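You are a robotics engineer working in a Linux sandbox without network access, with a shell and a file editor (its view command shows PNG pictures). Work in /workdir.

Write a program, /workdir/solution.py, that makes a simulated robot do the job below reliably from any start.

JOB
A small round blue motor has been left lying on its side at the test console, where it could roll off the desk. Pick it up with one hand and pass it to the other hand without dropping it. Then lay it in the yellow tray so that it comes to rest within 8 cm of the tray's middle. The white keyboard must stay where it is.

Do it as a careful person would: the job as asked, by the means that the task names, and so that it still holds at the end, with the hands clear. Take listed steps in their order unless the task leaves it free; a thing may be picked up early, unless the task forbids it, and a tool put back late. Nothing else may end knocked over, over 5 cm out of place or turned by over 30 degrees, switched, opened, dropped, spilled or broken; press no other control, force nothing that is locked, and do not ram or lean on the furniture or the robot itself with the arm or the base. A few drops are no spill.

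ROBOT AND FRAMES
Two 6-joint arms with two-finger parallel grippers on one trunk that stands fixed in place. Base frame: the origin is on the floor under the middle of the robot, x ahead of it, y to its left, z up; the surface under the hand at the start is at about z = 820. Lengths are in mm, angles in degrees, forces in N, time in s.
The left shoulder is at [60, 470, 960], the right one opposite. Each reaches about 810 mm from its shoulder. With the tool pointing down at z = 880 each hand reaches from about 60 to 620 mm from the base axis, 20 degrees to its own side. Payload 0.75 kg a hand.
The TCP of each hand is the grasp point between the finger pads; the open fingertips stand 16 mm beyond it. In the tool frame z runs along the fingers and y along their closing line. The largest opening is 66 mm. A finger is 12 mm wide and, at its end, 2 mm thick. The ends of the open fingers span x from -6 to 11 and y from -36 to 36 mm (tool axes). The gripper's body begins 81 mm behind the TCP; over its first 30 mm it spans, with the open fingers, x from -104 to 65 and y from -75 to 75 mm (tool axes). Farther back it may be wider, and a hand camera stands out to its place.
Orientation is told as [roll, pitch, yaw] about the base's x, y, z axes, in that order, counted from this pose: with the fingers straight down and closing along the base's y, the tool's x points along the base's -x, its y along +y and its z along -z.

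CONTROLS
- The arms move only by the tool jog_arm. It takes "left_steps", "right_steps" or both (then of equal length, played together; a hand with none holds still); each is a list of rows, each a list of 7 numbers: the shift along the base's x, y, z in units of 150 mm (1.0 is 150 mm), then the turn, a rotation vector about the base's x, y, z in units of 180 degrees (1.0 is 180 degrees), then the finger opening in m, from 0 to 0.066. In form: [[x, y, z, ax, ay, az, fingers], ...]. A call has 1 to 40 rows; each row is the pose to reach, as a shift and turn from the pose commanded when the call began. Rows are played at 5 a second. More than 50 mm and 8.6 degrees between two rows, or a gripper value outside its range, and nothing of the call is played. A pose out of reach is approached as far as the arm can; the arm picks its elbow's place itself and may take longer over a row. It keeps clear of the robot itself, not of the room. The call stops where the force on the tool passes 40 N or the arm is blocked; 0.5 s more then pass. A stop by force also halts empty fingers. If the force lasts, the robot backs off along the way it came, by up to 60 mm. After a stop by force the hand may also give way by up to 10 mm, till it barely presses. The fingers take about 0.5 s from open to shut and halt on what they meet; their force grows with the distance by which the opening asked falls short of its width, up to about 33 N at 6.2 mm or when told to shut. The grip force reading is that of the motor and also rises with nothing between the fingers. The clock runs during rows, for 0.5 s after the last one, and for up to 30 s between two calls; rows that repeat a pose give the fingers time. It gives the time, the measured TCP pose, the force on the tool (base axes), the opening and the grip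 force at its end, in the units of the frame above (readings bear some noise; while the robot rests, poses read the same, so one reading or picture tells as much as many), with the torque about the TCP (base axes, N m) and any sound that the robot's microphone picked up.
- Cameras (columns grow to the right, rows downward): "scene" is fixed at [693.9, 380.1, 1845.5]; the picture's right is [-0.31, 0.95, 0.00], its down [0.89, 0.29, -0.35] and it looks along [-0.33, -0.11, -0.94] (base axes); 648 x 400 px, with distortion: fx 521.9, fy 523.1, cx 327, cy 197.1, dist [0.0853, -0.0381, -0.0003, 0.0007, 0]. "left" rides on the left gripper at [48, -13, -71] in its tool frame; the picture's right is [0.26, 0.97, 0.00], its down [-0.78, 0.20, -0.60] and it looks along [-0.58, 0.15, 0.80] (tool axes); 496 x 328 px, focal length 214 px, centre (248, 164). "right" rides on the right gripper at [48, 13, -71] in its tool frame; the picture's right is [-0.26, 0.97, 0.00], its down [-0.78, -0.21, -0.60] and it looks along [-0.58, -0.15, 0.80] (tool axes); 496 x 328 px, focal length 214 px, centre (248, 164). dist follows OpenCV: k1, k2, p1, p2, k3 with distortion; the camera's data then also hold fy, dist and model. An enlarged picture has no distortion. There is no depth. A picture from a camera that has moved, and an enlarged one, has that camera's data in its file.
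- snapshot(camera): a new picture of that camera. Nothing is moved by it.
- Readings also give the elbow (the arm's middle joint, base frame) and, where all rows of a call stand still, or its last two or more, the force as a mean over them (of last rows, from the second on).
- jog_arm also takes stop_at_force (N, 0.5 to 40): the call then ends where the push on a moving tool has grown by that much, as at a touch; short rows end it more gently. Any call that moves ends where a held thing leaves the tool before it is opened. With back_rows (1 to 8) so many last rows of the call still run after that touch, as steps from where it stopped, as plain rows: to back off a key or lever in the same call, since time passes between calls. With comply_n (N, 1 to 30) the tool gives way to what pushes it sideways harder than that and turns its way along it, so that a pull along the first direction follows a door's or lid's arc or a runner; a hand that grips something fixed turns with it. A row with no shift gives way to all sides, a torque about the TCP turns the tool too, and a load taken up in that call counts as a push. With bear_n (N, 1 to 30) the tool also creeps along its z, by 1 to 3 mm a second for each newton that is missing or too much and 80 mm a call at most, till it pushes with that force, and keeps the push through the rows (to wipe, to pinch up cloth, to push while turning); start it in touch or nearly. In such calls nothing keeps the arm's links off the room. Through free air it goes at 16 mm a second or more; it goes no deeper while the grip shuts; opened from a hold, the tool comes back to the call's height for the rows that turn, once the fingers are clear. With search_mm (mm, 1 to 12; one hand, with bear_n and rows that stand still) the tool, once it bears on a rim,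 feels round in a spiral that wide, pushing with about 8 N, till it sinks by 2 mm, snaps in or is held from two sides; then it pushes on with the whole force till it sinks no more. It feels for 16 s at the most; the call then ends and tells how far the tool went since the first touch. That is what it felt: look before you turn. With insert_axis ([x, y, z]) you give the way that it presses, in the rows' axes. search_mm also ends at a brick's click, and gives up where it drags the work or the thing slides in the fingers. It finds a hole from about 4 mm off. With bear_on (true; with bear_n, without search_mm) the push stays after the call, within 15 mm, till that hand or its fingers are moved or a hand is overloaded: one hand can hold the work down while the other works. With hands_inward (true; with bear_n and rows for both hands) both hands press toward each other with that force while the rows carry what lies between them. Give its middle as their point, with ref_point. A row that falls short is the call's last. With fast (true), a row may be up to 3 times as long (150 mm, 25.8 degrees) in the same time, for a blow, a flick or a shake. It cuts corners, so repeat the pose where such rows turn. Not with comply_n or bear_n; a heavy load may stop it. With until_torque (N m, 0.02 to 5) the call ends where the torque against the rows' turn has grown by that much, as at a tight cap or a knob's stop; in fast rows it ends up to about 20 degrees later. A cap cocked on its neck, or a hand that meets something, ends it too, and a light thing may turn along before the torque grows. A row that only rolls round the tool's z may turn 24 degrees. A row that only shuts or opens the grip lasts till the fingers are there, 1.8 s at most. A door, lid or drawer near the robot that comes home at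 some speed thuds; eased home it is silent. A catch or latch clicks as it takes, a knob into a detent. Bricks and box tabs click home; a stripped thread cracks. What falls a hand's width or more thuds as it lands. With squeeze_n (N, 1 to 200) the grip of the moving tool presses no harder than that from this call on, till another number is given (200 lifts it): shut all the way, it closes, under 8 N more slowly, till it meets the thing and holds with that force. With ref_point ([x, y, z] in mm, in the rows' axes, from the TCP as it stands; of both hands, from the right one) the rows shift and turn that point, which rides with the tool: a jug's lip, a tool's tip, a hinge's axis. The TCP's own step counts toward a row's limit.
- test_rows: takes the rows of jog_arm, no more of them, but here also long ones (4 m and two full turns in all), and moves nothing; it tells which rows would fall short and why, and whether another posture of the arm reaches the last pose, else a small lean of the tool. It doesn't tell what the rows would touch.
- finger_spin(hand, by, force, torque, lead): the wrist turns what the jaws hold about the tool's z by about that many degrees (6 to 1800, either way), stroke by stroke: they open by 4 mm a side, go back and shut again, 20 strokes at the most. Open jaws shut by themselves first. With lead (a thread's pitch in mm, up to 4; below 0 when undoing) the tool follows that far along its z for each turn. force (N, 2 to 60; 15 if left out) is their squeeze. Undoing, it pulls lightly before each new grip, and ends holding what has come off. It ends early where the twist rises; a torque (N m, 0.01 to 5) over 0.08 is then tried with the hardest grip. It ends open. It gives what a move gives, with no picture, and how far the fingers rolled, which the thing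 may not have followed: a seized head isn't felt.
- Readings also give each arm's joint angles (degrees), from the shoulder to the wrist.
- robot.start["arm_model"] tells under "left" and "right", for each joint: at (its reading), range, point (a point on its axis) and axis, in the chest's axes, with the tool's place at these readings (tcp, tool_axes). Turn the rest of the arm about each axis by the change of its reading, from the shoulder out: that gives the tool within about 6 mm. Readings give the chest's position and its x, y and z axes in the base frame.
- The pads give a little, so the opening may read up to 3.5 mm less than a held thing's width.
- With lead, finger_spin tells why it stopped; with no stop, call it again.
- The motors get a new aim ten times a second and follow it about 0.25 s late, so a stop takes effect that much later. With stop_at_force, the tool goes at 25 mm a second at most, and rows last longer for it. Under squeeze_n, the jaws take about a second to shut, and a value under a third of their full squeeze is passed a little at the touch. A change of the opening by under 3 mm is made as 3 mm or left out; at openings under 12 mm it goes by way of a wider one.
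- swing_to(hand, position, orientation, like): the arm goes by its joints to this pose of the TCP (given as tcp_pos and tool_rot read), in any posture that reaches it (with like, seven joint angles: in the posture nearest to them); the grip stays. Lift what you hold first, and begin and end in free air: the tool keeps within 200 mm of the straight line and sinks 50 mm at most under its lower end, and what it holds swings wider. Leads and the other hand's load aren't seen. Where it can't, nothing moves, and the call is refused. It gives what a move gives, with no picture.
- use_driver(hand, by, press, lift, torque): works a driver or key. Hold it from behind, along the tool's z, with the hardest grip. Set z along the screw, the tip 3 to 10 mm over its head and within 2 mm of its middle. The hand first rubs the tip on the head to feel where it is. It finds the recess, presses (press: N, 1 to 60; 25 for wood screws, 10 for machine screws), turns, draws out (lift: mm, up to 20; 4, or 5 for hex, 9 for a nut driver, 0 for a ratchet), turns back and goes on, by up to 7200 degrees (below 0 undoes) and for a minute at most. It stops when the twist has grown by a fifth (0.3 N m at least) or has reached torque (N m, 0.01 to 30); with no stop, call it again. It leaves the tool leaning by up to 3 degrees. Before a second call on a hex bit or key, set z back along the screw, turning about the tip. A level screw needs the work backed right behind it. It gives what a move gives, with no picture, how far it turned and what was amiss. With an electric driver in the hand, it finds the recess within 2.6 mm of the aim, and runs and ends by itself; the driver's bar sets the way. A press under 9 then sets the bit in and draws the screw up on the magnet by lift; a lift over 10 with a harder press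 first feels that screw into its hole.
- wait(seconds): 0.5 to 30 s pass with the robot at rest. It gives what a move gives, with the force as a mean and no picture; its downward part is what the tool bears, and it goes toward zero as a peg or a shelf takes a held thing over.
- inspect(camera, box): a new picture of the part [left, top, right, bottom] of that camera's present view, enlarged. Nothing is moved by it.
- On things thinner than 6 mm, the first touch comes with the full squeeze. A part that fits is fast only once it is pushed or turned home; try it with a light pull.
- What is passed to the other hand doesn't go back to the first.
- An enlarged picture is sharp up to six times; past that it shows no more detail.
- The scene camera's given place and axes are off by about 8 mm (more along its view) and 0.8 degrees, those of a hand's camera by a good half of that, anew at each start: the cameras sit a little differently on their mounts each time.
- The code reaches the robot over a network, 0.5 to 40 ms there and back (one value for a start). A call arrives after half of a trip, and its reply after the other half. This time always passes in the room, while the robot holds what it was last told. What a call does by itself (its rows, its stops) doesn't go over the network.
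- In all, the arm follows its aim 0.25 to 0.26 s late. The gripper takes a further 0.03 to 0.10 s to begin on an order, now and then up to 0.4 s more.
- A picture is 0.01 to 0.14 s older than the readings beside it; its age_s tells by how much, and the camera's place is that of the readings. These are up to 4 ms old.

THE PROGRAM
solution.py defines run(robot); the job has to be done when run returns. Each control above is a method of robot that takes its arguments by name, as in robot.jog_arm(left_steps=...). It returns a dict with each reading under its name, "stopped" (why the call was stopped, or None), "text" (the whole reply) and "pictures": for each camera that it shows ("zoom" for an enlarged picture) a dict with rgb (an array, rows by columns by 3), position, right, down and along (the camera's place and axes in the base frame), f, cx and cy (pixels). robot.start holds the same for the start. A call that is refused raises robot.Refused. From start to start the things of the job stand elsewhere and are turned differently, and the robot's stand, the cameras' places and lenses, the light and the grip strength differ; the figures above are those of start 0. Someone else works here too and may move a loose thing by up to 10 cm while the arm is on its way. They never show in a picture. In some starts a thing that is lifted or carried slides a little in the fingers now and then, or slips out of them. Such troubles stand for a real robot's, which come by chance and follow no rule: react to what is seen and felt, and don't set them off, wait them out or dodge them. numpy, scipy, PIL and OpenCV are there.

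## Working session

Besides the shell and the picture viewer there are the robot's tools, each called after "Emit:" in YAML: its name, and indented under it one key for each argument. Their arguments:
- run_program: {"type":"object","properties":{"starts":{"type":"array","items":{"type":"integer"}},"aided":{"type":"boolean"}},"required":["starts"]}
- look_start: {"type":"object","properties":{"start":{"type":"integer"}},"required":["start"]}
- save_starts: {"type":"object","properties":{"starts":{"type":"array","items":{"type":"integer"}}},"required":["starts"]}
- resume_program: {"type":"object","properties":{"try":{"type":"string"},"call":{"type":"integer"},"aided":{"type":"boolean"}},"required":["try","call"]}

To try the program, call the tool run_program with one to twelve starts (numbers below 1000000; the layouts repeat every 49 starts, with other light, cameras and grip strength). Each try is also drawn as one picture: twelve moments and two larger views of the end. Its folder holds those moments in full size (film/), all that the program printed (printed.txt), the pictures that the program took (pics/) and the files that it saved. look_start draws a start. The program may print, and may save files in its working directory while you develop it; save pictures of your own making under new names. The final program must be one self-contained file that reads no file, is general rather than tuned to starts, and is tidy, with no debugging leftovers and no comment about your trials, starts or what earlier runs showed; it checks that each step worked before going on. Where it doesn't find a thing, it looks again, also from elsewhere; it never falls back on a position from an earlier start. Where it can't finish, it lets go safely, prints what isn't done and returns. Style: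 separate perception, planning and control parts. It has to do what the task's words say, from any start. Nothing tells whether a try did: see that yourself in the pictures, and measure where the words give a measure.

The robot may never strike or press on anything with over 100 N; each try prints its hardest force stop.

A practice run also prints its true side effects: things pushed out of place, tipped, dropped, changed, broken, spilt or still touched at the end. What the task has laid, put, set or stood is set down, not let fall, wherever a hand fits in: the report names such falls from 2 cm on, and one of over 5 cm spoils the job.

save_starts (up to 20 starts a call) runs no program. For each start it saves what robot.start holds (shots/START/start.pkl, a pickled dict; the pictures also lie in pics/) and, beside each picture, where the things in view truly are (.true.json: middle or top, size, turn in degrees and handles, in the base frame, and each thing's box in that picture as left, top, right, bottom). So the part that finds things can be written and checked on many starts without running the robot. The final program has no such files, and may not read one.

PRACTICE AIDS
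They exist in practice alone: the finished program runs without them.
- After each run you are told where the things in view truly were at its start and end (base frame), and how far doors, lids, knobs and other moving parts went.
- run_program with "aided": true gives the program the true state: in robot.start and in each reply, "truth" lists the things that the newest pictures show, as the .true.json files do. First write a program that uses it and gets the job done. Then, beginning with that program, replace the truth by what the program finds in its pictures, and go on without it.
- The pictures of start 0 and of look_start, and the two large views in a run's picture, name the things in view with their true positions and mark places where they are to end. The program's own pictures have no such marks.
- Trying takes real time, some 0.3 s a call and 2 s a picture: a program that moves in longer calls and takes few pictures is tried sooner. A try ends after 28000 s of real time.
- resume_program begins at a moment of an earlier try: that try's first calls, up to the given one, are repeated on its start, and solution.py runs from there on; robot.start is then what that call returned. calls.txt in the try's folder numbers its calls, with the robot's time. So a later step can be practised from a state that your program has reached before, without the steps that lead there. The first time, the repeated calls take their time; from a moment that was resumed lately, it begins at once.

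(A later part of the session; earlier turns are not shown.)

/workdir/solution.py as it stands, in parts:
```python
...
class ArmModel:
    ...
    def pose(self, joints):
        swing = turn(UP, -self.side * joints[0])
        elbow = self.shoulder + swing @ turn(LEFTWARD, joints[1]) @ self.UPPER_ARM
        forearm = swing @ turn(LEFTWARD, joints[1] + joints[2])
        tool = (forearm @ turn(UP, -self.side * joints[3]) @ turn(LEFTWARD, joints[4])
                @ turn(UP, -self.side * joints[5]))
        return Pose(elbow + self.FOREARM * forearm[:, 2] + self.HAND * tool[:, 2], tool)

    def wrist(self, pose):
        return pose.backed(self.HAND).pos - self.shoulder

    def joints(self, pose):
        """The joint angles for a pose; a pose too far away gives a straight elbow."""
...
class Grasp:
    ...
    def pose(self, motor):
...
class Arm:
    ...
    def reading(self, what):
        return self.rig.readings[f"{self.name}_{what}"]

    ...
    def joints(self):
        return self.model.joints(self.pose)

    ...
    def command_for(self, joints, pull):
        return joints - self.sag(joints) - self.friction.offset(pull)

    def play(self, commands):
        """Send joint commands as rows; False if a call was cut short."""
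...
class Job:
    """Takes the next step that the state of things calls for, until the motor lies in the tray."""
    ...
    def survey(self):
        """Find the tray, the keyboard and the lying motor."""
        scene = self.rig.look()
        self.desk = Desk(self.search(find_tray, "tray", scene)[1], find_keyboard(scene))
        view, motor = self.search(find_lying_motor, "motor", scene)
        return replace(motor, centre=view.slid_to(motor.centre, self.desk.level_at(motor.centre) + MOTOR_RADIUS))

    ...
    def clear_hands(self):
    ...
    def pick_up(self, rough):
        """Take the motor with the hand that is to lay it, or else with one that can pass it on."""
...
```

Emit:
run_program:
  starts: [3,25,35,2,7]
  aided: true

```text
start 3: the program ran to its end; ended at 166 s after 89 calls; force stops 6, the hardest at 40 N; side effects: none; picture: runs/014_start3/film.png
truly, at the start (base frame, mm): small motor middle [610.0, 284.0, 863.0], turned -90.0 degrees; hold tray middle [608.0, 39.0, 840.0], turned 11.0 degrees; keyboard middle [631.0, 430.0, 833.0], turned -94.0 degrees; blue pliers handle middle [472.0, -227.0, 828.0], turned to 0.0 degrees (shut 0.0, open 16.0); crimping pliers middle [494.0, -203.0, 828.0], turned 82.0 degrees
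truly, at the end (base frame, mm): small motor middle [595.0, 26.0, 847.0], turned -122.0 degrees; hold tray middle [608.0, 39.0, 840.0], turned 11.0 degrees; keyboard middle [631.0, 430.0, 833.0], turned -94.0 degrees; crimping pliers middle [494.0, -203.0, 828.0], turned 82.0 degrees; blue pliers handle middle [472.0, -227.0, 828.0], turned to 0.0 degrees (shut 0.0, open 16.0); signal lead middle [721.0, -221.0, 851.0]; enter key middle [609.0, 373.0, 841.0], slid to -0.0 (shut 0.0, open 4.0); mouse middle [471.0, 720.0, 836.0], turned -90.0 degrees
truly, parts that move: blue pliers handle turns from 0 (shut) to 16 (open) degrees: 0 at the start, 0 to 0 on the way, 0 at the end; enter key slides from 0 (shut) to 4 (open) mm: -0 at the start, -0 to -0 on the way, -0 at the end; console emergency stop slides from 0 (shut) to 8 (open) mm: 0 at the start, 0 to 0 on the way, 0 at the end; stop button slides from 0 (shut) to 4 (open) mm: -0 at the start, -0 to -0 on the way, -0 at the end; start button slides from 0 (shut) to 4 (open) mm: -0 at the start, -0 to -0 on the way, -0 at the end; faster button slides from 0 (shut) to 4 (open) mm: -0 at the start, -0 to -0 on the way, -0 at the end; slower button slides from 0 (shut) to 4 (open) mm: -0 at the start, -0 to -0 on the way, -0 at the end
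STOP 37 right stopped in row 16  : the force on the tool passed its limit
STOP 38 right stopped in row 8 (  the force on the tool passed its limit 
STOP 39 right stopped in row 11  : the force on the tool passed its limit
STOP 40 right stopped in row 6 (  the force on the tool passed its limit 
Trouble: the right arm is blocked.
STOP 42 right stopped in row 5 (  the force on the tool passed its limit 
STOP 56 right stopped in row 6 (  the force on the tool passed its limit 
Trouble: jog_arm was refused: row 31 steps farther than a row can; nothing moved.
Trouble: jog_arm was refused: row 31 steps farther than a row can; nothing moved.
Trouble: jog_arm was refused: row 31 steps farther than a row can; nothing moved.
Trouble: jog_arm was refused: row 31 steps farther than a row can; nothing moved.
Trouble: jog_arm was refused: row 31 steps farther than a row can; nothing moved.

start 25: the program ran to its end; ended at 198 s after 87 calls; force stops 25, the hardest at 40 N; side effects: motor is still touched; picture: runs/014_start25/film.png
truly, at the start (base frame, mm): small motor middle [642.0, 284.0, 863.0], turned -90.0 degrees; hold tray middle [607.0, 55.0, 840.0], turned 81.0 degrees; keyboard middle [663.0, 430.0, 833.0], turned -94.0 degrees; mouse middle [503.0, 720.0, 836.0], turned -90.0 degrees; blue pliers handle middle [504.0, -227.0, 828.0], turned to 0.0 degrees (shut 0.0, open 16.0); crimping pliers middle [526.0, -203.0, 828.0], turned 82.0 degrees
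truly, at the end (base frame, mm): small motor middle [580.0, 22.0, 864.0], turned -145.0 degrees; hold tray middle [607.0, 55.0, 840.0], turned 81.0 degrees; keyboard middle [663.0, 430.0, 833.0], turned -94.0 degrees; crimping pliers middle [526.0, -203.0, 828.0], turned 82.0 degrees; blue pliers handle middle [504.0, -227.0, 828.0], turned to 0.0 degrees (shut 0.0, open 16.0); signal lead middle [771.0, -221.0, 851.0]; enter key middle [641.0, 373.0, 841.0], slid to -0.0 (shut 0.0, open 4.0); mouse middle [503.0, 720.0, 836.0], turned -90.0 degrees
truly, parts that move: blue pliers handle turns from 0 (shut) to 16 (open) degrees: 0 at the start, 0 to 0 on the way, 0 at the end; enter key slides from 0 (shut) to 4 (open) mm: -0 at the start, -0 to -0 on the way, -0 at the end; console emergency stop slides from 0 (shut) to 8 (open) mm: 0 at the start, 0 to 0 on the way, 0 at the end; stop button slides from 0 (shut) to 4 (open) mm: -0 at the start, -0 to -0 on the way, -0 at the end; start button slides from 0 (shut) to 4 (open) mm: -0 at the start, -0 to -0 on the way, -0 at the end; faster button slides from 0 (shut) to 4 (open) mm: -0 at the start, -0 to -0 on the way, -0 at the end; slower button slides from 0 (shut) to 4 (open) mm: -0 at the start, -0 to -0 on the way, -0 at the end; console enable switch turns from 0 (shut) to 90 (open) degrees: 90 at the start, 90 to 90 on the way, 90 at the end
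STOP 15 left stopped in row 11   the force on the tool passed its limit 
STOP 37 right stopped in row 9 (  the force on the tool passed its limit 
STOP 38 right stopped in row 5 (  the force on the tool passed its limit 
STOP 48 right stopped in row 11  : the force on the tool passed its limit
STOP 61 right stopped in row 13  : the force on the tool passed its limit
Trouble: the right hand did not get to its place.
STOP 64 right stopped in row 7 (  the force on the tool passed its limit 
STOP 65 right stopped in row 13  : the force on the tool passed its limit
STOP 66 right stopped in row 13  : the force on the tool passed its limit
STOP 67 right stopped in row 17  : the force on the tool passed its limit
Trouble: the right arm is blocked.
STOP 69 right stopped in row 10  : the force on the tool passed its limit
STOP 70 right stopped in row 1 (  the force on the tool passed its limit 
STOP 71 right stopped in row 18  : the force on the tool passed its limit
STOP 72 right stopped in row 14  : the force on the tool passed its limit
Trouble: the right arm is blocked.
STOP 74 right stopped in row 14  : the force on the tool passed its limit
STOP 75 right stopped in row 12  : the force on the tool passed its limit
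STOP 76 right stopped in row 9 (  the force on the tool passed its limit 
STOP 77 right stopped in row 23  : the force on the tool passed its limit
Trouble: the right arm is blocked.
STOP 79 right stopped in row 13  : the force on the tool passed its limit
STOP 80 right stopped in row 9 (  the force on the tool passed its limit 
STOP 81 right stopped in row 17  : the force on the tool passed its limit
STOP 82 right stopped in row 21  : the force on the tool passed its limit
Trouble: the right arm is blocked.
STOP 84 right stopped in row 10  : the force on the tool passed its limit
STOP 85 right stopped in row 12  : the force on the tool passed its limit
STOP 86 right stopped in row 15  : the force on the tool passed its limit
STOP 87 right stopped in row 1 (  the force on the tool passed its limit 
Trouble: the right arm is blocked.

start 35: the program ran to its end; ended at 33 s after 26 calls; force stops 2, the hardest at 40 N; side effects: motor is still touched; motor does not stay where it was left; picture: runs/014_start35/film.png
truly, at the start (base frame, mm): small motor middle [715.0, 234.0, 863.0], turned -90.0 degrees; hold tray middle [570.0, 11.0, 840.0], turned -75.0 degrees; keyboard middle [736.0, 380.0, 833.0], turned -94.0 degrees; mouse middle [576.0, 670.0, 836.0], turned -90.0 degrees; blue pliers handle middle [577.0, -277.0, 828.0], turned to 0.0 degrees (shut 0.0, open 16.0); crimping pliers middle [599.0, -253.0, 828.0], turned 82.0 degrees
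truly, at the end (base frame, mm): small motor middle [712.0, 237.0, 917.0], turned -91.0 degrees; hold tray middle [570.0, 11.0, 840.0], turned -75.0 degrees; keyboard middle [736.0, 380.0, 833.0], turned -94.0 degrees; enter key middle [714.0, 323.0, 841.0], slid to -0.0 (shut 0.0, open 4.0); blue pliers handle middle [577.0, -277.0, 828.0], turned to 0.0 degrees (shut 0.0, open 16.0); crimping pliers middle [599.0, -253.0, 828.0], turned 82.0 degrees; mouse middle [576.0, 670.0, 836.0], turned -90.0 degrees
truly, parts that move: blue pliers handle turns from 0 (shut) to 16 (open) degrees: 0 at the start, 0 to 0 on the way, 0 at the end; enter key slides from 0 (shut) to 4 (open) mm: -0 at the start, -0 to -0 on the way, -0 at the end; slower button slides from 0 (shut) to 4 (open) mm: -0 at the start, -0 to -0 on the way, -0 at the end; console enable switch turns from 0 (shut) to 90 (open) degrees: 90 at the start, 90 to 90 on the way, 90 at the end; console emergency stop slides from 0 (shut) to 8 (open) mm: 0 at the start, 0 to 0 on the way, 0 at the end; faster button slides from 0 (shut) to 4 (open) mm: -0 at the start, -0 to -0 on the way, -0 at the end
STOP 13 left stopped in row 6 ( the force on the tool passed its limit a
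STOP 14 left stopped in row 12   the force on the tool passed its limit 
Trouble: jog_arm was refused: row 28 steps farther than a row can; nothing moved.
Trouble: jog_arm was refused: row 28 steps farther than a row can; nothing moved.
Trouble: jog_arm was refused: row 28 steps farther than a row can; nothing moved.
Trouble: jog_arm was refused: row 28 steps farther than a row can; nothing moved.
Trouble: jog_arm was refused: row 28 steps farther than a row can; nothing moved.
Trouble: jog_arm was refused: row 28 steps farther than a row can; nothing moved.

start 2: the program ran to its end; ended at 122 s after 79 calls; force stops 2, the hardest at 40 N; side effects: none; picture: runs/014_start2/film.png
truly, at the start (base frame, mm): small motor middle [549.0, 234.0, 863.0], turned -90.0 degrees; hold tray middle [571.0, -11.0, 840.0], turned -16.0 degrees; keyboard middle [570.0, 380.0, 833.0], turned -94.0 degrees; mouse middle [410.0, 670.0, 836.0], turned -90.0 degrees; crimping pliers middle [433.0, -253.0, 828.0], turned 82.0 degrees; blue pliers handle middle [411.0, -277.0, 828.0], turned to 0.0 degrees (shut 0.0, open 16.0)
truly, at the end (base frame, mm): small motor middle [577.0, -14.0, 847.0], turned -115.0 degrees; hold tray middle [571.0, -11.0, 840.0], turned -16.0 degrees; keyboard middle [570.0, 380.0, 833.0], turned -94.0 degrees; enter key middle [548.0, 323.0, 841.0], slid to -0.0 (shut 0.0, open 4.0); signal lead middle [671.0, -271.0, 851.0]; crimping pliers middle [433.0, -253.0, 828.0], turned 82.0 degrees; blue pliers handle middle [411.0, -277.0, 828.0], turned to 0.0 degrees (shut 0.0, open 16.0); mouse middle [410.0, 670.0, 836.0], turned -90.0 degrees; console emergency stop middle [804.0, 285.0, 915.0], slid to 0.0 (shut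 0.0, open 8.0)
truly, parts that move: blue pliers handle turns from 0 (shut) to 16 (open) degrees: 0 at the start, 0 to 0 on the way, 0 at the end; enter key slides from 0 (shut) to 4 (open) mm: -0 at the start, -0 to -0 on the way, -0 at the end; console emergency stop slides from 0 (shut) to 8 (open) mm: 0 at the start, 0 to 0 on the way, 0 at the end; stop button slides from 0 (shut) to 4 (open) mm: -0 at the start, -0 to -0 on the way, -0 at the end; start button slides from 0 (shut) to 4 (open) mm: -0 at the start, -0 to -0 on the way, -0 at the end; faster button slides from 0 (shut) to 4 (open) mm: -0 at the start, -0 to -0 on the way, -0 at the end; slower button slides from 0 (shut) to 4 (open) mm: -0 at the start, -0 to -0 on the way, -0 at the end; console enable switch turns from 0 (shut) to 90 (open) degrees: 90 at the start, 90 to 90 on the way, 90 at the end
STOP 44 right stopped in row 5 (  the force on the tool passed its limit 
STOP 45 right stopped in row 6 (  the force on the tool passed its limit 
Trouble: jog_arm was refused: row 36 steps farther than a row can; nothing moved.
Trouble: jog_arm was refused: row 36 steps farther than a row can; nothing moved.
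Trouble: jog_arm was refused: row 36 steps farther than a row can; nothing moved.
Trouble: jog_arm was refused: row 36 steps farther than a row can; nothing moved.
Trouble: jog_arm was refused: row 36 steps farther than a row can; nothing moved.
Trouble: jog_arm was refused: row 36 steps farther than a row can; nothing moved.

start 7: the program ran to its end; ended at 120 s after 63 calls; force stops 15, the hardest at 40 N; side effects: motor is still touched; motor does not stay where it was left; picture: runs/014_start7/film.png
truly, at the start (base frame, mm): small motor middle [669.0, 261.0, 863.0], turned -90.0 degrees; hold tray middle [603.0, 36.0, 840.0], turned -167.0 degrees; keyboard middle [690.0, 407.0, 833.0], turned -94.0 degrees; blue pliers handle middle [531.0, -250.0, 828.0], turned to 0.0 degrees (shut 0.0, open 16.0); crimping pliers middle [553.0, -226.0, 828.0], turned 82.0 degrees; mouse middle [530.0, 697.0, 836.0], turned -90.0 degrees
truly, at the end (base frame, mm): small motor middle [590.0, 45.0, 969.0], turned -128.0 degrees; hold tray middle [603.0, 36.0, 840.0], turned -167.0 degrees; keyboard middle [690.0, 407.0, 833.0], turned -94.0 degrees; crimping pliers middle [553.0, -226.0, 828.0], turned 82.0 degrees; blue pliers handle middle [531.0, -250.0, 828.0], turned to 0.0 degrees (shut 0.0, open 16.0); enter key middle [668.0, 350.0, 841.0], slid to -0.0 (shut 0.0, open 4.0); signal lead middle [821.0, -221.0, 851.0]; mouse middle [530.0, 697.0, 836.0], turned -90.0 degrees
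truly, parts that move: blue pliers handle turns from 0 (shut) to 16 (open) degrees: 0 at the start, 0 to 0 on the way, 0 at the end; enter key slides from 0 (shut) to 4 (open) mm: -0 at the start, -0 to -0 on the way, -0 at the end; start button slides from 0 (shut) to 4 (open) mm: -0 at the start, -0 to -0 on the way, -0 at the end; faster button slides from 0 (shut) to 4 (open) mm: -0 at the start, -0 to -0 on the way, -0 at the end; slower button slides from 0 (shut) to 4 (open) mm: -0 at the start, -0 to -0 on the way, -0 at the end; console enable switch turns from 0 (shut) to 90 (open) degrees: 90 at the start, 90 to 90 on the way, 90 at the end
STOP 17 left stopped in row 5 ( the force on the tool passed its limit a
STOP 18 left stopped in row 39   the force on the tool passed its limit 
STOP 19 left stopped in row 29   the force on the tool passed its limit 
STOP 20 left stopped in row 5 ( the force on the tool passed its limit a
Trouble: the left arm is blocked.
STOP 22 left stopped in row 14   the force on the tool passed its limit 
STOP 43 left stopped in row 10   the force on the tool passed its limit 
STOP 48 right stopped in row 15  : the force on the tool passed its limit
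STOP 49 right stopped in row 6 (  the force on the tool passed its limit 
STOP 50 right stopped in row 5 (  the force on the tool passed its limit 
STOP 51 right stopped in row 4 (  the force on the tool passed its limit 
Trouble: the right arm is blocked.
STOP 53 right stopped in row 7 (  the force on the tool passed its limit 
STOP 54 right stopped in row 6 (  the force on the tool passed its limit 
STOP 55 right stopped in row 12  : the force on the tool passed its limit
STOP 56 right stopped in row 6 (  the force on the tool passed its limit 
Trouble: the right arm is blocked.
STOP 58 right stopped in row 3 (  the force on the tool passed its limit 
Trouble: jog_arm was refused: row 7 steps farther than a row can; nothing moved.
Trouble: jog_arm was refused: row 12 steps farther than a row can; nothing moved.
Trouble: jog_arm was refused: row 7 steps farther than a row can; nothing moved.
```

```bash
cd /workdir && cat > dev/exp2.py <<'EOF'

def run(robot):
    job = Job(robot); rig = job.rig; arm = job.arms[0]; m = arm.model
    out = open('notes.txt', 'w')
    job.clear_hands(); job.pick_up(job.survey())
    def tau():
        q = arm.joints; p = m.pose(q); F = np.array(arm.reading('ft_force')); res = []
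        for j in (1, 2):
            d = np.zeros(6); d[j] = 0.01
            res.append(F @ (m.wrist(m.pose(q + d)) - m.wrist(p)) / 1000 / np.radians(0.01))
        s = np.sin(np.radians(q[2] - 11.2) / 2); k = (s * s + 0.035) / (s * s)
        n = np.array([-0.5, 1]) / np.hypot(0.5, 1); res = np.array(res)
        return res + (k - 1) * n * (n @ res)
    def show(tag):
        out.write(f"{tag} cmd {arm.command[1]:.2f} {arm.command[2]:.2f} q {arm.joints[1]:.2f} {arm.joints[2]:.2f} F{np.linalg.norm(arm.reading('ft_force')):.0f} tau {tau()[0]:.1f} {tau()[1]:.1f} {'STOP' if rig.readings['stopped'] else ''}\n"); out.flush()
    def step(ds, de, tag, rows=1):
        d = np.array([0, ds, de, 0, 0, 0])
        arm.play([arm.command + d * (k + 1) / rows for k in range(rows)])
        stopped = rig.readings['stopped']
        show(tag)
        if stopped: arm.play([arm.command_for(arm.joints, 0)]); show(' resync')
    show('start')
    for _ in range(2): step(-1.5, -1, 'up', 2)
    step(1.2, 0, 'relax')
    for _ in range(8): step(0, 0, 'still')
    for _ in range(3): step(0, 0, 'still5', 5)
    for _ in range(6): step(0, 0.3, 'e+')
    for _ in range(8): step(0.3, 0.3, 's+e+')
    for _ in range(4): step(0.3, 0, 's+')
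    for _ in range(4): step(-0.3, 0, 's-')
    for _ in range(6): step(0, -0.3, 'e-')
    for _ in range(8): step(-0.3, -0.3, 's-e-')
    for _ in range(4): step(-0.3, 0, 's-')
    for _ in range(6): step(-0.3, 0.3, 's-e+')
EOF
cat src/[0-4]_*.py dev/exp2.py > solution.py
```

```text
(no output)
```

Emit:
run_program:
  starts: [7]
  aided: true

```text
start 7: the program ran to its end; ended at 82 s after 82 calls; force stops 3, the hardest at 40 N; side effects: motor is still touched; picture: runs/015_start7/film.png
truly, at the start (base frame, mm): small motor middle [669.0, 261.0, 863.0], turned -90.0 degrees; hold tray middle [603.0, 36.0, 840.0], turned -167.0 degrees; keyboard middle [690.0, 407.0, 833.0], turned -94.0 degrees; blue pliers handle middle [531.0, -250.0, 828.0], turned to 0.0 degrees (shut 0.0, open 16.0); crimping pliers middle [553.0, -226.0, 828.0], turned 82.0 degrees; mouse middle [530.0, 697.0, 836.0], turned -90.0 degrees
truly, at the end (base frame, mm): small motor middle [671.0, 262.0, 945.0], turned -89.0 degrees; hold tray middle [603.0, 36.0, 840.0], turned -167.0 degrees; keyboard middle [690.0, 407.0, 833.0], turned -94.0 degrees; enter key middle [668.0, 350.0, 841.0], slid to -0.0 (shut 0.0, open 4.0); blue pliers handle middle [531.0, -250.0, 828.0], turned to 0.0 degrees (shut 0.0, open 16.0); crimping pliers middle [553.0, -226.0, 828.0], turned 82.0 degrees; start button middle [965.0, 455.0, 896.0], slid to -0.0 (shut 0.0, open 4.0); faster button middle [965.0, 510.0, 896.0], slid to -0.0 (shut 0.0, open 4.0); slower button middle [965.0, 565.0, 896.0], slid to -0.0 (shut 0.0, open 4.0); mouse middle [530.0, 697.0, 836.0], turned -90.0 degrees
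truly, parts that move: blue pliers handle turns from 0 (shut) to 16 (open) degrees: 0 at the start, 0 to 0 on the way, 0 at the end; enter key slides from 0 (shut) to 4 (open) mm: -0 at the start, -0 to -0 on the way, -0 at the end; start button slides from 0 (shut) to 4 (open) mm: -0 at the start, -0 to -0 on the way, -0 at the end; faster button slides from 0 (shut) to 4 (open) mm: -0 at the start, -0 to -0 on the way, -0 at the end; slower button slides from 0 (shut) to 4 (open) mm: -0 at the start, -0 to -0 on the way, -0 at the end; console enable switch turns from 0 (shut) to 90 (open) degrees: 90 at the start, 90 to 90 on the way, 90 at the end
```

```bash
cd /workdir && cat runs/015_start7/notes.txt
```

```text
start cmd 52.30 30.77 q 54.82 31.60 F26 tau 4.2 -0.8 
up cmd 50.80 29.77 q 54.64 31.13 F12 tau 7.2 3.5 
up cmd 54.54 31.23 q 54.54 31.23 F12 tau 1.1 -0.8 STOP
 resync cmd 52.42 30.25 q 54.51 31.02 F35 tau 7.8 0.1 
relax cmd 54.63 31.55 q 54.63 31.55 F13 tau 1.0 -1.0 STOP
 resync cmd 52.52 30.58 q 54.25 29.24 F18 tau 2.2 3.0 
still cmd 52.52 30.58 q 54.15 29.28 F19 tau 2.0 3.1 
still cmd 52.52 30.58 q 54.23 29.07 F17 tau 2.4 3.0 
still cmd 52.52 30.58 q 54.24 29.00 F16 tau 2.8 3.1 
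still cmd 52.52 30.58 q 54.28 28.89 F15 tau 2.4 2.8 
still cmd 52.52 30.58 q 54.30 28.79 F14 tau 2.8 2.9 
still cmd 52.52 30.58 q 54.38 28.60 F12 tau 2.8 2.6 
still cmd 52.52 30.58 q 54.23 28.91 F12 tau 3.0 2.7 
still cmd 52.52 30.58 q 54.24 28.85 F11 tau 2.6 2.4 
still5 cmd 52.52 30.58 q 54.32 28.63 F12 tau 2.3 2.4 
still5 cmd 52.52 30.58 q 54.13 28.95 F9 tau 2.6 2.2 
still5 cmd 52.52 30.58 q 54.32 28.53 F8 tau 2.8 2.1 
e+ cmd 52.52 30.88 q 54.44 30.25 F32 tau 6.0 -0.6 
e+ cmd 52.52 31.18 q 54.21 30.84 F14 tau 5.3 1.3 
e+ cmd 52.52 31.48 q 54.35 31.20 F28 tau 6.0 0.0 
e+ cmd 52.52 31.78 q 54.45 31.19 F33 tau 6.0 -0.6 
e+ cmd 52.52 32.08 q 54.45 31.53 F35 tau 6.3 -0.7 
e+ cmd 52.52 32.38 q 54.26 32.22 F27 tau 6.5 0.3 
s+e+ cmd 52.82 32.68 q 54.42 31.98 F20 tau 4.5 -0.0 
s+e+ cmd 53.12 32.98 q 54.30 32.35 F10 tau 4.1 1.1 
s+e+ cmd 53.42 33.28 q 54.40 33.05 F25 tau 4.2 -0.6 
s+e+ cmd 53.72 33.58 q 54.31 34.01 F9 tau 3.5 2.4 
s+e+ cmd 54.02 33.88 q 54.35 35.03 F25 tau 3.8 -0.9 
s+e+ cmd 54.32 34.18 q 54.55 36.20 F28 tau 5.0 -0.7 
s+e+ cmd 54.62 34.48 q 54.55 36.25 F9 tau 3.1 0.7 
s+e+ cmd 54.92 34.78 q 54.51 36.36 F19 tau 3.1 -0.5 
s+ cmd 55.22 34.78 q 54.46 36.75 F11 tau 2.8 0.2 
s+ cmd 55.52 34.78 q 54.55 37.40 F6 tau 2.5 0.7 
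s+ cmd 55.82 34.78 q 54.44 36.94 F30 tau -0.2 3.3 
s+ cmd 56.12 34.78 q 54.58 36.50 F17 tau -0.5 1.8 
s- cmd 55.82 34.78 q 54.55 37.03 F12 tau 1.6 -0.6 
s- cmd 55.52 34.78 q 54.51 35.85 F33 tau -1.2 3.1 
s- cmd 55.22 34.78 q 54.64 35.72 F11 tau 0.2 -1.1 
s- cmd 54.92 34.78 q 54.54 35.98 F11 tau 1.0 1.7 
e- cmd 54.92 34.48 q 54.48 34.89 F32 tau -0.2 3.5 
e- cmd 54.92 34.18 q 54.53 34.95 F21 tau -0.1 2.3 
e- cmd 54.92 33.88 q 54.40 34.43 F31 tau -0.9 3.0 
e- cmd 54.92 33.58 q 54.90 32.80 F5 tau 0.2 -0.5 
e- cmd 54.92 33.28 q 54.95 32.15 F30 tau -2.1 2.4 
e- cmd 54.92 32.98 q 55.20 32.78 F14 tau 1.8 -0.7 
s-e- cmd 54.62 32.68 q 55.17 32.60 F19 tau 2.9 -0.6 
s-e- cmd 54.32 32.38 q 54.94 32.46 F22 tau 1.7 3.3 
s-e- cmd 54.02 32.08 q 55.05 31.87 F22 tau 4.2 -0.3 
s-e- cmd 53.72 31.78 q 54.86 31.41 F13 tau 3.1 2.8 
s-e- cmd 53.42 31.48 q 54.69 31.65 F14 tau 3.2 3.0 
s-e- cmd 53.12 31.18 q 54.61 28.99 F25 tau 1.1 3.4 
s-e- cmd 52.82 30.88 q 54.72 28.61 F18 tau 1.8 2.9 
s-e- cmd 52.52 30.58 q 54.73 28.33 F13 tau 4.2 0.7 
s- cmd 52.22 30.58 q 54.71 28.33 F8 tau 4.3 1.7 
s- cmd 51.92 30.58 q 54.68 28.93 F35 tau 6.6 -0.7 
s- cmd 51.62 30.58 q 54.56 28.65 F12 tau 5.4 3.5 
s- cmd 54.51 29.90 q 54.51 29.90 F12 tau 0.9 -0.9 STOP
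 resync cmd 52.39 28.93 q 54.01 27.64 F18 tau 1.8 2.9 
s-e+ cmd 52.09 29.23 q 54.18 26.93 F6 tau 3.6 1.9 
s-e+ cmd 51.79 29.53 q 54.03 27.94 F28 tau 5.3 -0.6 
s-e+ cmd 51.49 29.83 q 54.26 27.89 F28 tau 5.7 -0.3 
s-e+ cmd 51.19 30.13 q 54.04 28.58 F26 tau 6.2 0.2 
s-e+ cmd 50.89 30.43 q 53.97 28.74 F21 tau 7.4 1.6 
s-e+ cmd 50.59 30.73 q 54.17 28.35 F38 tau 8.6 0.0 
```

```bash
cd /workdir && for s in 2 7; do echo == $s; grep -E '^ +#.* t[0-9]|err|travel|touch|release' runs/014_start$s/notes.txt | grep -B3 -A7 'stopped' | sed 's/stopped in row \([0-9]*\).*/STOP\1/; s/DB(.*//' | cut -c1-125 | head -60; done
```

```text
== 2
  #42 pic s scene small [574.,-8.,915.] y-118.0 t100 hold  [571.,-11.,840.] y-16.0 t0
  #43 pic i scene small [574.,-8.,915.] y-118.0 t100 hold  [571.,-11.,840.] y-16.0 t0
 travel right P([574.4,-25.2,897.4] z[3.2,4.8,-8.2]) 
  #44 t77.2 r n6 [573.3,-26.2,887.] [-3.6,-34.,62.4] F[-7.4,-7.1,0.9] w43.7 g21.0 el45.6 STOP5
     err [-1.1,-1.,-10.4] dq [ 0.11  0.75  0.2  -0.54 -0.09  0.4 ] bias [ 0.34 -0.17] band [1.08 0.4 ] v 30.0
  #45 t79.1 r n6 [575.1,-22.7,897.7] [-3.1,-35.1,62.4] F[-12.7,-9.5,0.6] w43.7 g20.7 el44.1 STOP6
     err [0.7,2.5,0.3] dq [-0.01  0.83 -1.61  0.47  0.92  0.03] bias [ 0.34 -0.17] band [1.08 0.4 ] v 30.0
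  #46 pic s right small [572.,-11.,898.] y-115.0 t99 hold  [571.,-11.,840.] y-16.0 t0
  #47 pic s scene small [572.,-11.,898.] y-115.0 t99 hold  [571.,-11.,840.] y-16.0 t0
  #48 pic i scene small [572.,-11.,898.] y-115.0 t99 hold  [571.,-11.,840.] y-16.0 t0
 touch_down right P([575.9,-25.3,852.2] z[3.3,4.7,-8.2])
  #49 t82.4 r n8 [577.6,-23.7,884.6] [-4.2,-36.1,62.5] F[9.3,6.8,0.5] w43.7 g20.5 el47.2 
     err [1.7,1.6,12.4] dq [-0.06 -0.91 -0.16  0.44 -0.12 -0.08] bias [-0.51 -0.3 ] band [1.11 0.41] v 10.0
== 7
     err [-1.2,1.4,-1.1] dq [-0.07 -0.    0.09 -0.18  0.38  0.07] bias [-0.27  1.09] band [1.3  0.32] v 10.0
  #16 pic s left small [667.,262.,923.] y-89.0 t3 hold  [603.,36.,840.] y-167.0 t0
 travel left P([593.7,53.1,935.2] z[1.1,-8.4,-5.3]) 
  #17 t31.5 l n22 [661.9,276.8,927.1] [-14.2,28.3,79.4] F[-17.2,1.6,-4.3] w43.2 g31.7 el33.6 STOP5
     err [68.2,223.7,-8.1] dq [-16.62   2.02 -14.75 -30.11  22.17  64.85] bias [-0.27  1.09] band [1.3  0.32] v 30.0
  #18 t39.7 l n40 [642.7,167.3,940.1] [-37.1,27.5,43.5] F[-0.9,0.6,-0.1] w43.2 g32.6 el37.3 STOP39
     err [49.,114.2,4.9] dq [ -9.39   1.45 -10.56 -16.84  12.97  35.82] bias [-0.27  1.09] band [1.3  0.32] v 30.0
  #19 t46.2 l n40 [631.1,126.4,948.3] [-45.7,23.4,31.5] F[-3.4,0.6,-1.3] w43.2 g32.7 el38.6 STOP29
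     err [37.4,73.3,13.1] dq [ -6.44   1.4   -9.49 -11.56   9.74  24.29] bias [-0.27  1.09] band [1.3  0.32] v 15.0
  #20 t47.6 l n40 [629.1,126.,939.7] [-45.6,23.2,31.] F[12.8,-4.,-1.5] w43.2 g32.2 el40.2 STOP5
     err [35.4,72.9,4.5] dq [ -6.36   1.35  -7.82 -11.1    8.93  22.61] bias [-0.27  1.09] band [1.3  0.32] v 15.0
  #21 pic s left small [611.,97.,928.] y-131.0 t32 hold  [603.,36.,840.] y-167.0 t0
 travel left P([593.2,53.1,935.4] z[1.1,-8.4,-5.3]) 
  #22 t51.6 l n34 [621.8,95.2,954.3] [-51.7,18.1,23.6] F[-4.9,1.8,-2.9] w43.2 g31.6 el39.9 STOP14
     err [28.6,42.1,18.9] dq [-3.94  1.26 -8.43 -7.97  6.34 14.65] bias [-0.27  1.09] band [1.3  0.32] v 30.0
  #23 t56.9 l n24 [594.9,51.4,935.3] [-57.4,13.8,15.6] F[27.9,-14.,-8.7] w43.2 g32.0 el46.7 
     err [1.7,-1.7,-0.1] dq [-0.04  1.03 -1.8   0.    0.78  0.32] bias [0.64 0.36] band [1.3  0.38] v 30.0
  #24 pic s left small [571.,26.,922.] y-144.0 t46 hold  [603.,36.,840.] y-167.0 t0
 travel right P([547.4,-57.,981.7] z[2.7,8.5,-4.6]) 
  #25 t62.8 r n25 [549.3,-57.5,980.1] [56.9,-31.1,1.] F[12.4,5.2,1.5] w65.9 g0.1 el75.7 
     err [1.9,-0.5,-1.6] dq [-0.06  0.32 -0.46 -0.73 -0.05  0.46] bias [ 0.23 -0.29] band [1.11 0.45] v 30.0
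--
  #40 t81.8 l n1 [595.2,53.1,945.9] [-57.7,13.3,15.6] F[-7.1,3.3,-9.8] w43.5 g17.3 el46.6 
  #41 t83.0 l n1 [595.5,52.6,947.8] [-58.,13.4,15.6] F[-0.7,0.2,-7.3] w48.1 g1.6 el46.4 
  #42 t83.9 l n1 [595.9,52.5,949.2] [-58.1,13.3,15.5] F[-1.4,-0.5,-5.4] w54.0 g0.0 el46.3 
  #43 t86.3 l n36 [596.,59.4,961.6] [-58.7,12.8,14.9] F[-12.8,5.7,-0.9] w54.3 g0.3 el46.9 STOP10
     err [10.,-69.7,-33.9] dq [  6.25  11.15 -13.89  -1.52  -3.91   5.27] bias [0.64 0.36] band [1.3  0.38] v 20.0
  #44 t93.2 l n32 [586.7,127.5,1020.8] [-59.8,11.6,14.9] F[15.3,-5.5,0.6] w54.0 g0.0 el59.1 
     err [0.7,-1.6,25.3] dq [ 0.02 -1.4  -1.56  0.18  0.55  0.45] bias [-0.58 -0.59] band [1.29 0.44] v 20.0
  #45 t94.9 l n6 [585.2,128.7,1002.6] [-58.6,12.9,15.3] F[-12.,4.6,-3.9] w54.0 g0.1 el60.7 
     err [-0.8,-0.4,7.1] dq [ 0.02 -0.62 -0.02  0.17  0.1  -0.02] bias [-0.88 -0.59] band [1.37 0.45] v 20.0
 travel left P([330.,400.,1060.] z[0.,0.,-10.]) 
  #46 t100.3 l n24 [330.8,400.,1071.1] [-1.,0.9,-0.9] F[-3.7,2.1,-2.8] w54.0 g0.0 el103.5 
     err [0.8,0.,11.1] dq [-0.88  0.57 -2.64  1.17  2.73 -1.74] bias [-0.47 -2.52] band [1.38 0.46] v 30.0
  #47 pic s right small [574.,24.,929.] y-149.0 t46 hold  [603.,36.,840.] y-167.0 t0
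 travel right P([581.9,20.8,914.1] z[4.7,4.5,-7.6]) 
  #48 t104.2 r n18 [577.8,22.6,907.5] [-1.2,-39.9,48.8] F[-8.5,-7.1,-1.9] w43.2 g31.5 el32.8 STOP15
     err [-4.1,1.8,-6.6] dq [-0.34  0.15  0.68  3.17 -0.06  0.26] bias [ 0.41 -0.12] band [1.42 0.56] v 30.0
  #49 t106.5 r n6 [583.7,21.9,920.3] [-5.4,-40.9,52.5] F[-15.,-14.1,-5.1] w43.2 g31.3 el30.6 STOP6
     err [1.8,1.1,6.2] dq [-0.21  0.24 -1.39  0.84  0.53 -0.82] bias [ 0.41 -0.12] band [1.42 0.56] v 30.0
  #50 t108.0 r n15 [586.4,25.,929.5] [-5.4,-42.4,52.5] F[-27.3,-24.8,-7.9] w43.2 g31.9 el29.1 STOP5
     err [4.5,4.2,15.4] dq [-0.23  0.48 -2.96  1.1   0.38 -0.84] bias [ 0.41 -0.12] band [1.42 0.56] v 15.0
  #51 t109.3 r n21 [587.9,27.3,937.4] [-5.4,-43.7,52.5] F[-4.7,-4.2,-2.] w43.2 g31.3 el28.2 STOP4
     err [6.,6.5,23.3] dq [-0.22  0.26 -3.44  1.31 -0.2  -0.83] bias [ 0.41 -0.12] band [1.42 0.56] v 15.0
 travel left P([330.,400.,1060.] z[0.,0.,-10.]) 
  #52 pic s right small [589.,31.,935.] y-130.0 t96 hold  [603.,36.,840.] y-167.0 t0
 travel right P([583.3,21.7,915.] z[4.9,4.4,-7.5]) 
  #53 t111.4 r n16 [588.6,29.3,943.9] [-5.1,-44.7,52.4] F[-2.1,0.2,-1.3] w43.2 g31.6 el27.9 STOP7
     err [5.3,7.6,28.9] dq [-0.49  0.06 -3.92  3.08  0.12 -2.62] bias [ 0.41 -0.12] band [1.42 0.56] v 30.0
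  #54 t113.1 r n16 [589.7,32.4,956.8] [-5.2,-46.,52.9] F[-24.6,-23.6,-7.5] w43.2 g31.2 el25.3 STOP6
     err [6.4,10.7,41.8] dq [-0.48  0.48 -6.61  3.58  1.1  -3.11] bias [ 0.41 -0.12] band [1.42 0.56] v 30.0
  #55 t115.9 r n34 [589.,33.3,959.8] [-4.8,-46.4,53.1] F[-23.2,-20.7,-7.1] w43.2 g31.8 el25.3 STOP12
     err [5.7,11.6,44.8] dq [-0.57  0.14 -6.34  4.45  0.86 -3.83] bias [ 0.41 -0.12] band [1.42 0.56] v 15.0
  #56 t117.5 r n34 [589.,37.3,968.4] [-4.5,-48.,53.2] F[8.8,8.3,2.] w43.2 g32.2 el25.2 STOP6
     err [5.7,15.6,53.4] dq [-0.48 -0.12 -6.7   5.16 -0.05 -4.14] bias [ 0.41 -0.12] band [1.42 0.56] v 15.0
 travel left P([330.,400.,1060.] z[0.,0.,-10.]) 
  #57 pic s right small [590.,41.,967.] y-128.0 t95 hold  [603.,36.,840.] y-167.0 t0
 travel right P([582.5,22.7,914.9] z[4.7,4.7,-7.5]) 
  #58 t118.9 r n22 [588.3,41.9,970.8] [-4.5,-49.1,53.3] F[6.3,6.6,1.3] w43.2 g31.7 el25.3 STOP3
     err [5.8,19.2,55.9] dq [ 0.31 -0.06 -6.77  2.38 -1.1  -1.1 ] bias [ 0.41 -0.12] band [1.42 0.56] v 30.0
```

```bash
cd /workdir; ls; ls dev src runs | head -120; wc -l src/*.py; cat dev/build.sh
```

```text
dev
pics
runs
shots
solution.py
src
start0
dev:
base.py
build.sh
col.py
dims.py
exp1.py
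exp2.py
fing.py
hyst.py
hyst2.py
kin.py
lag.py
load.py
m.png
m0.png
mont.py
old_planning.txt
pics.py
sheet0.png
sheet1.png
sheet2.png
sheet3.png
sheet4.png
sub.py
t_lay.py
t_plan.py
t_scene.py
tab.py
tail.py
torq.py
v1.py
v2.py
vm.py
zerr.py

runs:
004_start0
005_start2
006_start18
006_start4
007_start33
007_start35
007_start7
008_start0
008_start11
008_start21
008_start31
009_start0
010_start0
011_start0
012_start1
012_start10
012_start2
012_start33
012_start4
012_start5
013_start10
013_start37
014_start2
014_start25
014_start3
014_start35
014_start7
015_start7

src:
0_head.py
1_perception.py
2_planning.py
3_control.py
4_job.py
  139 src/0_head.py
  293 src/1_perception.py
  343 src/2_planning.py
  278 src/3_control.py
  197 src/4_job.py
 1250 total
#!/bin/bash
cd /workdir
cat src/[0-4]_*.py > solution.py
[ "$1" = dbg ] && cat dev/tail.py >> solution.py
python3 -m py_compile solution.py && rm -rf __pycache__ && wc -l solution.py
```

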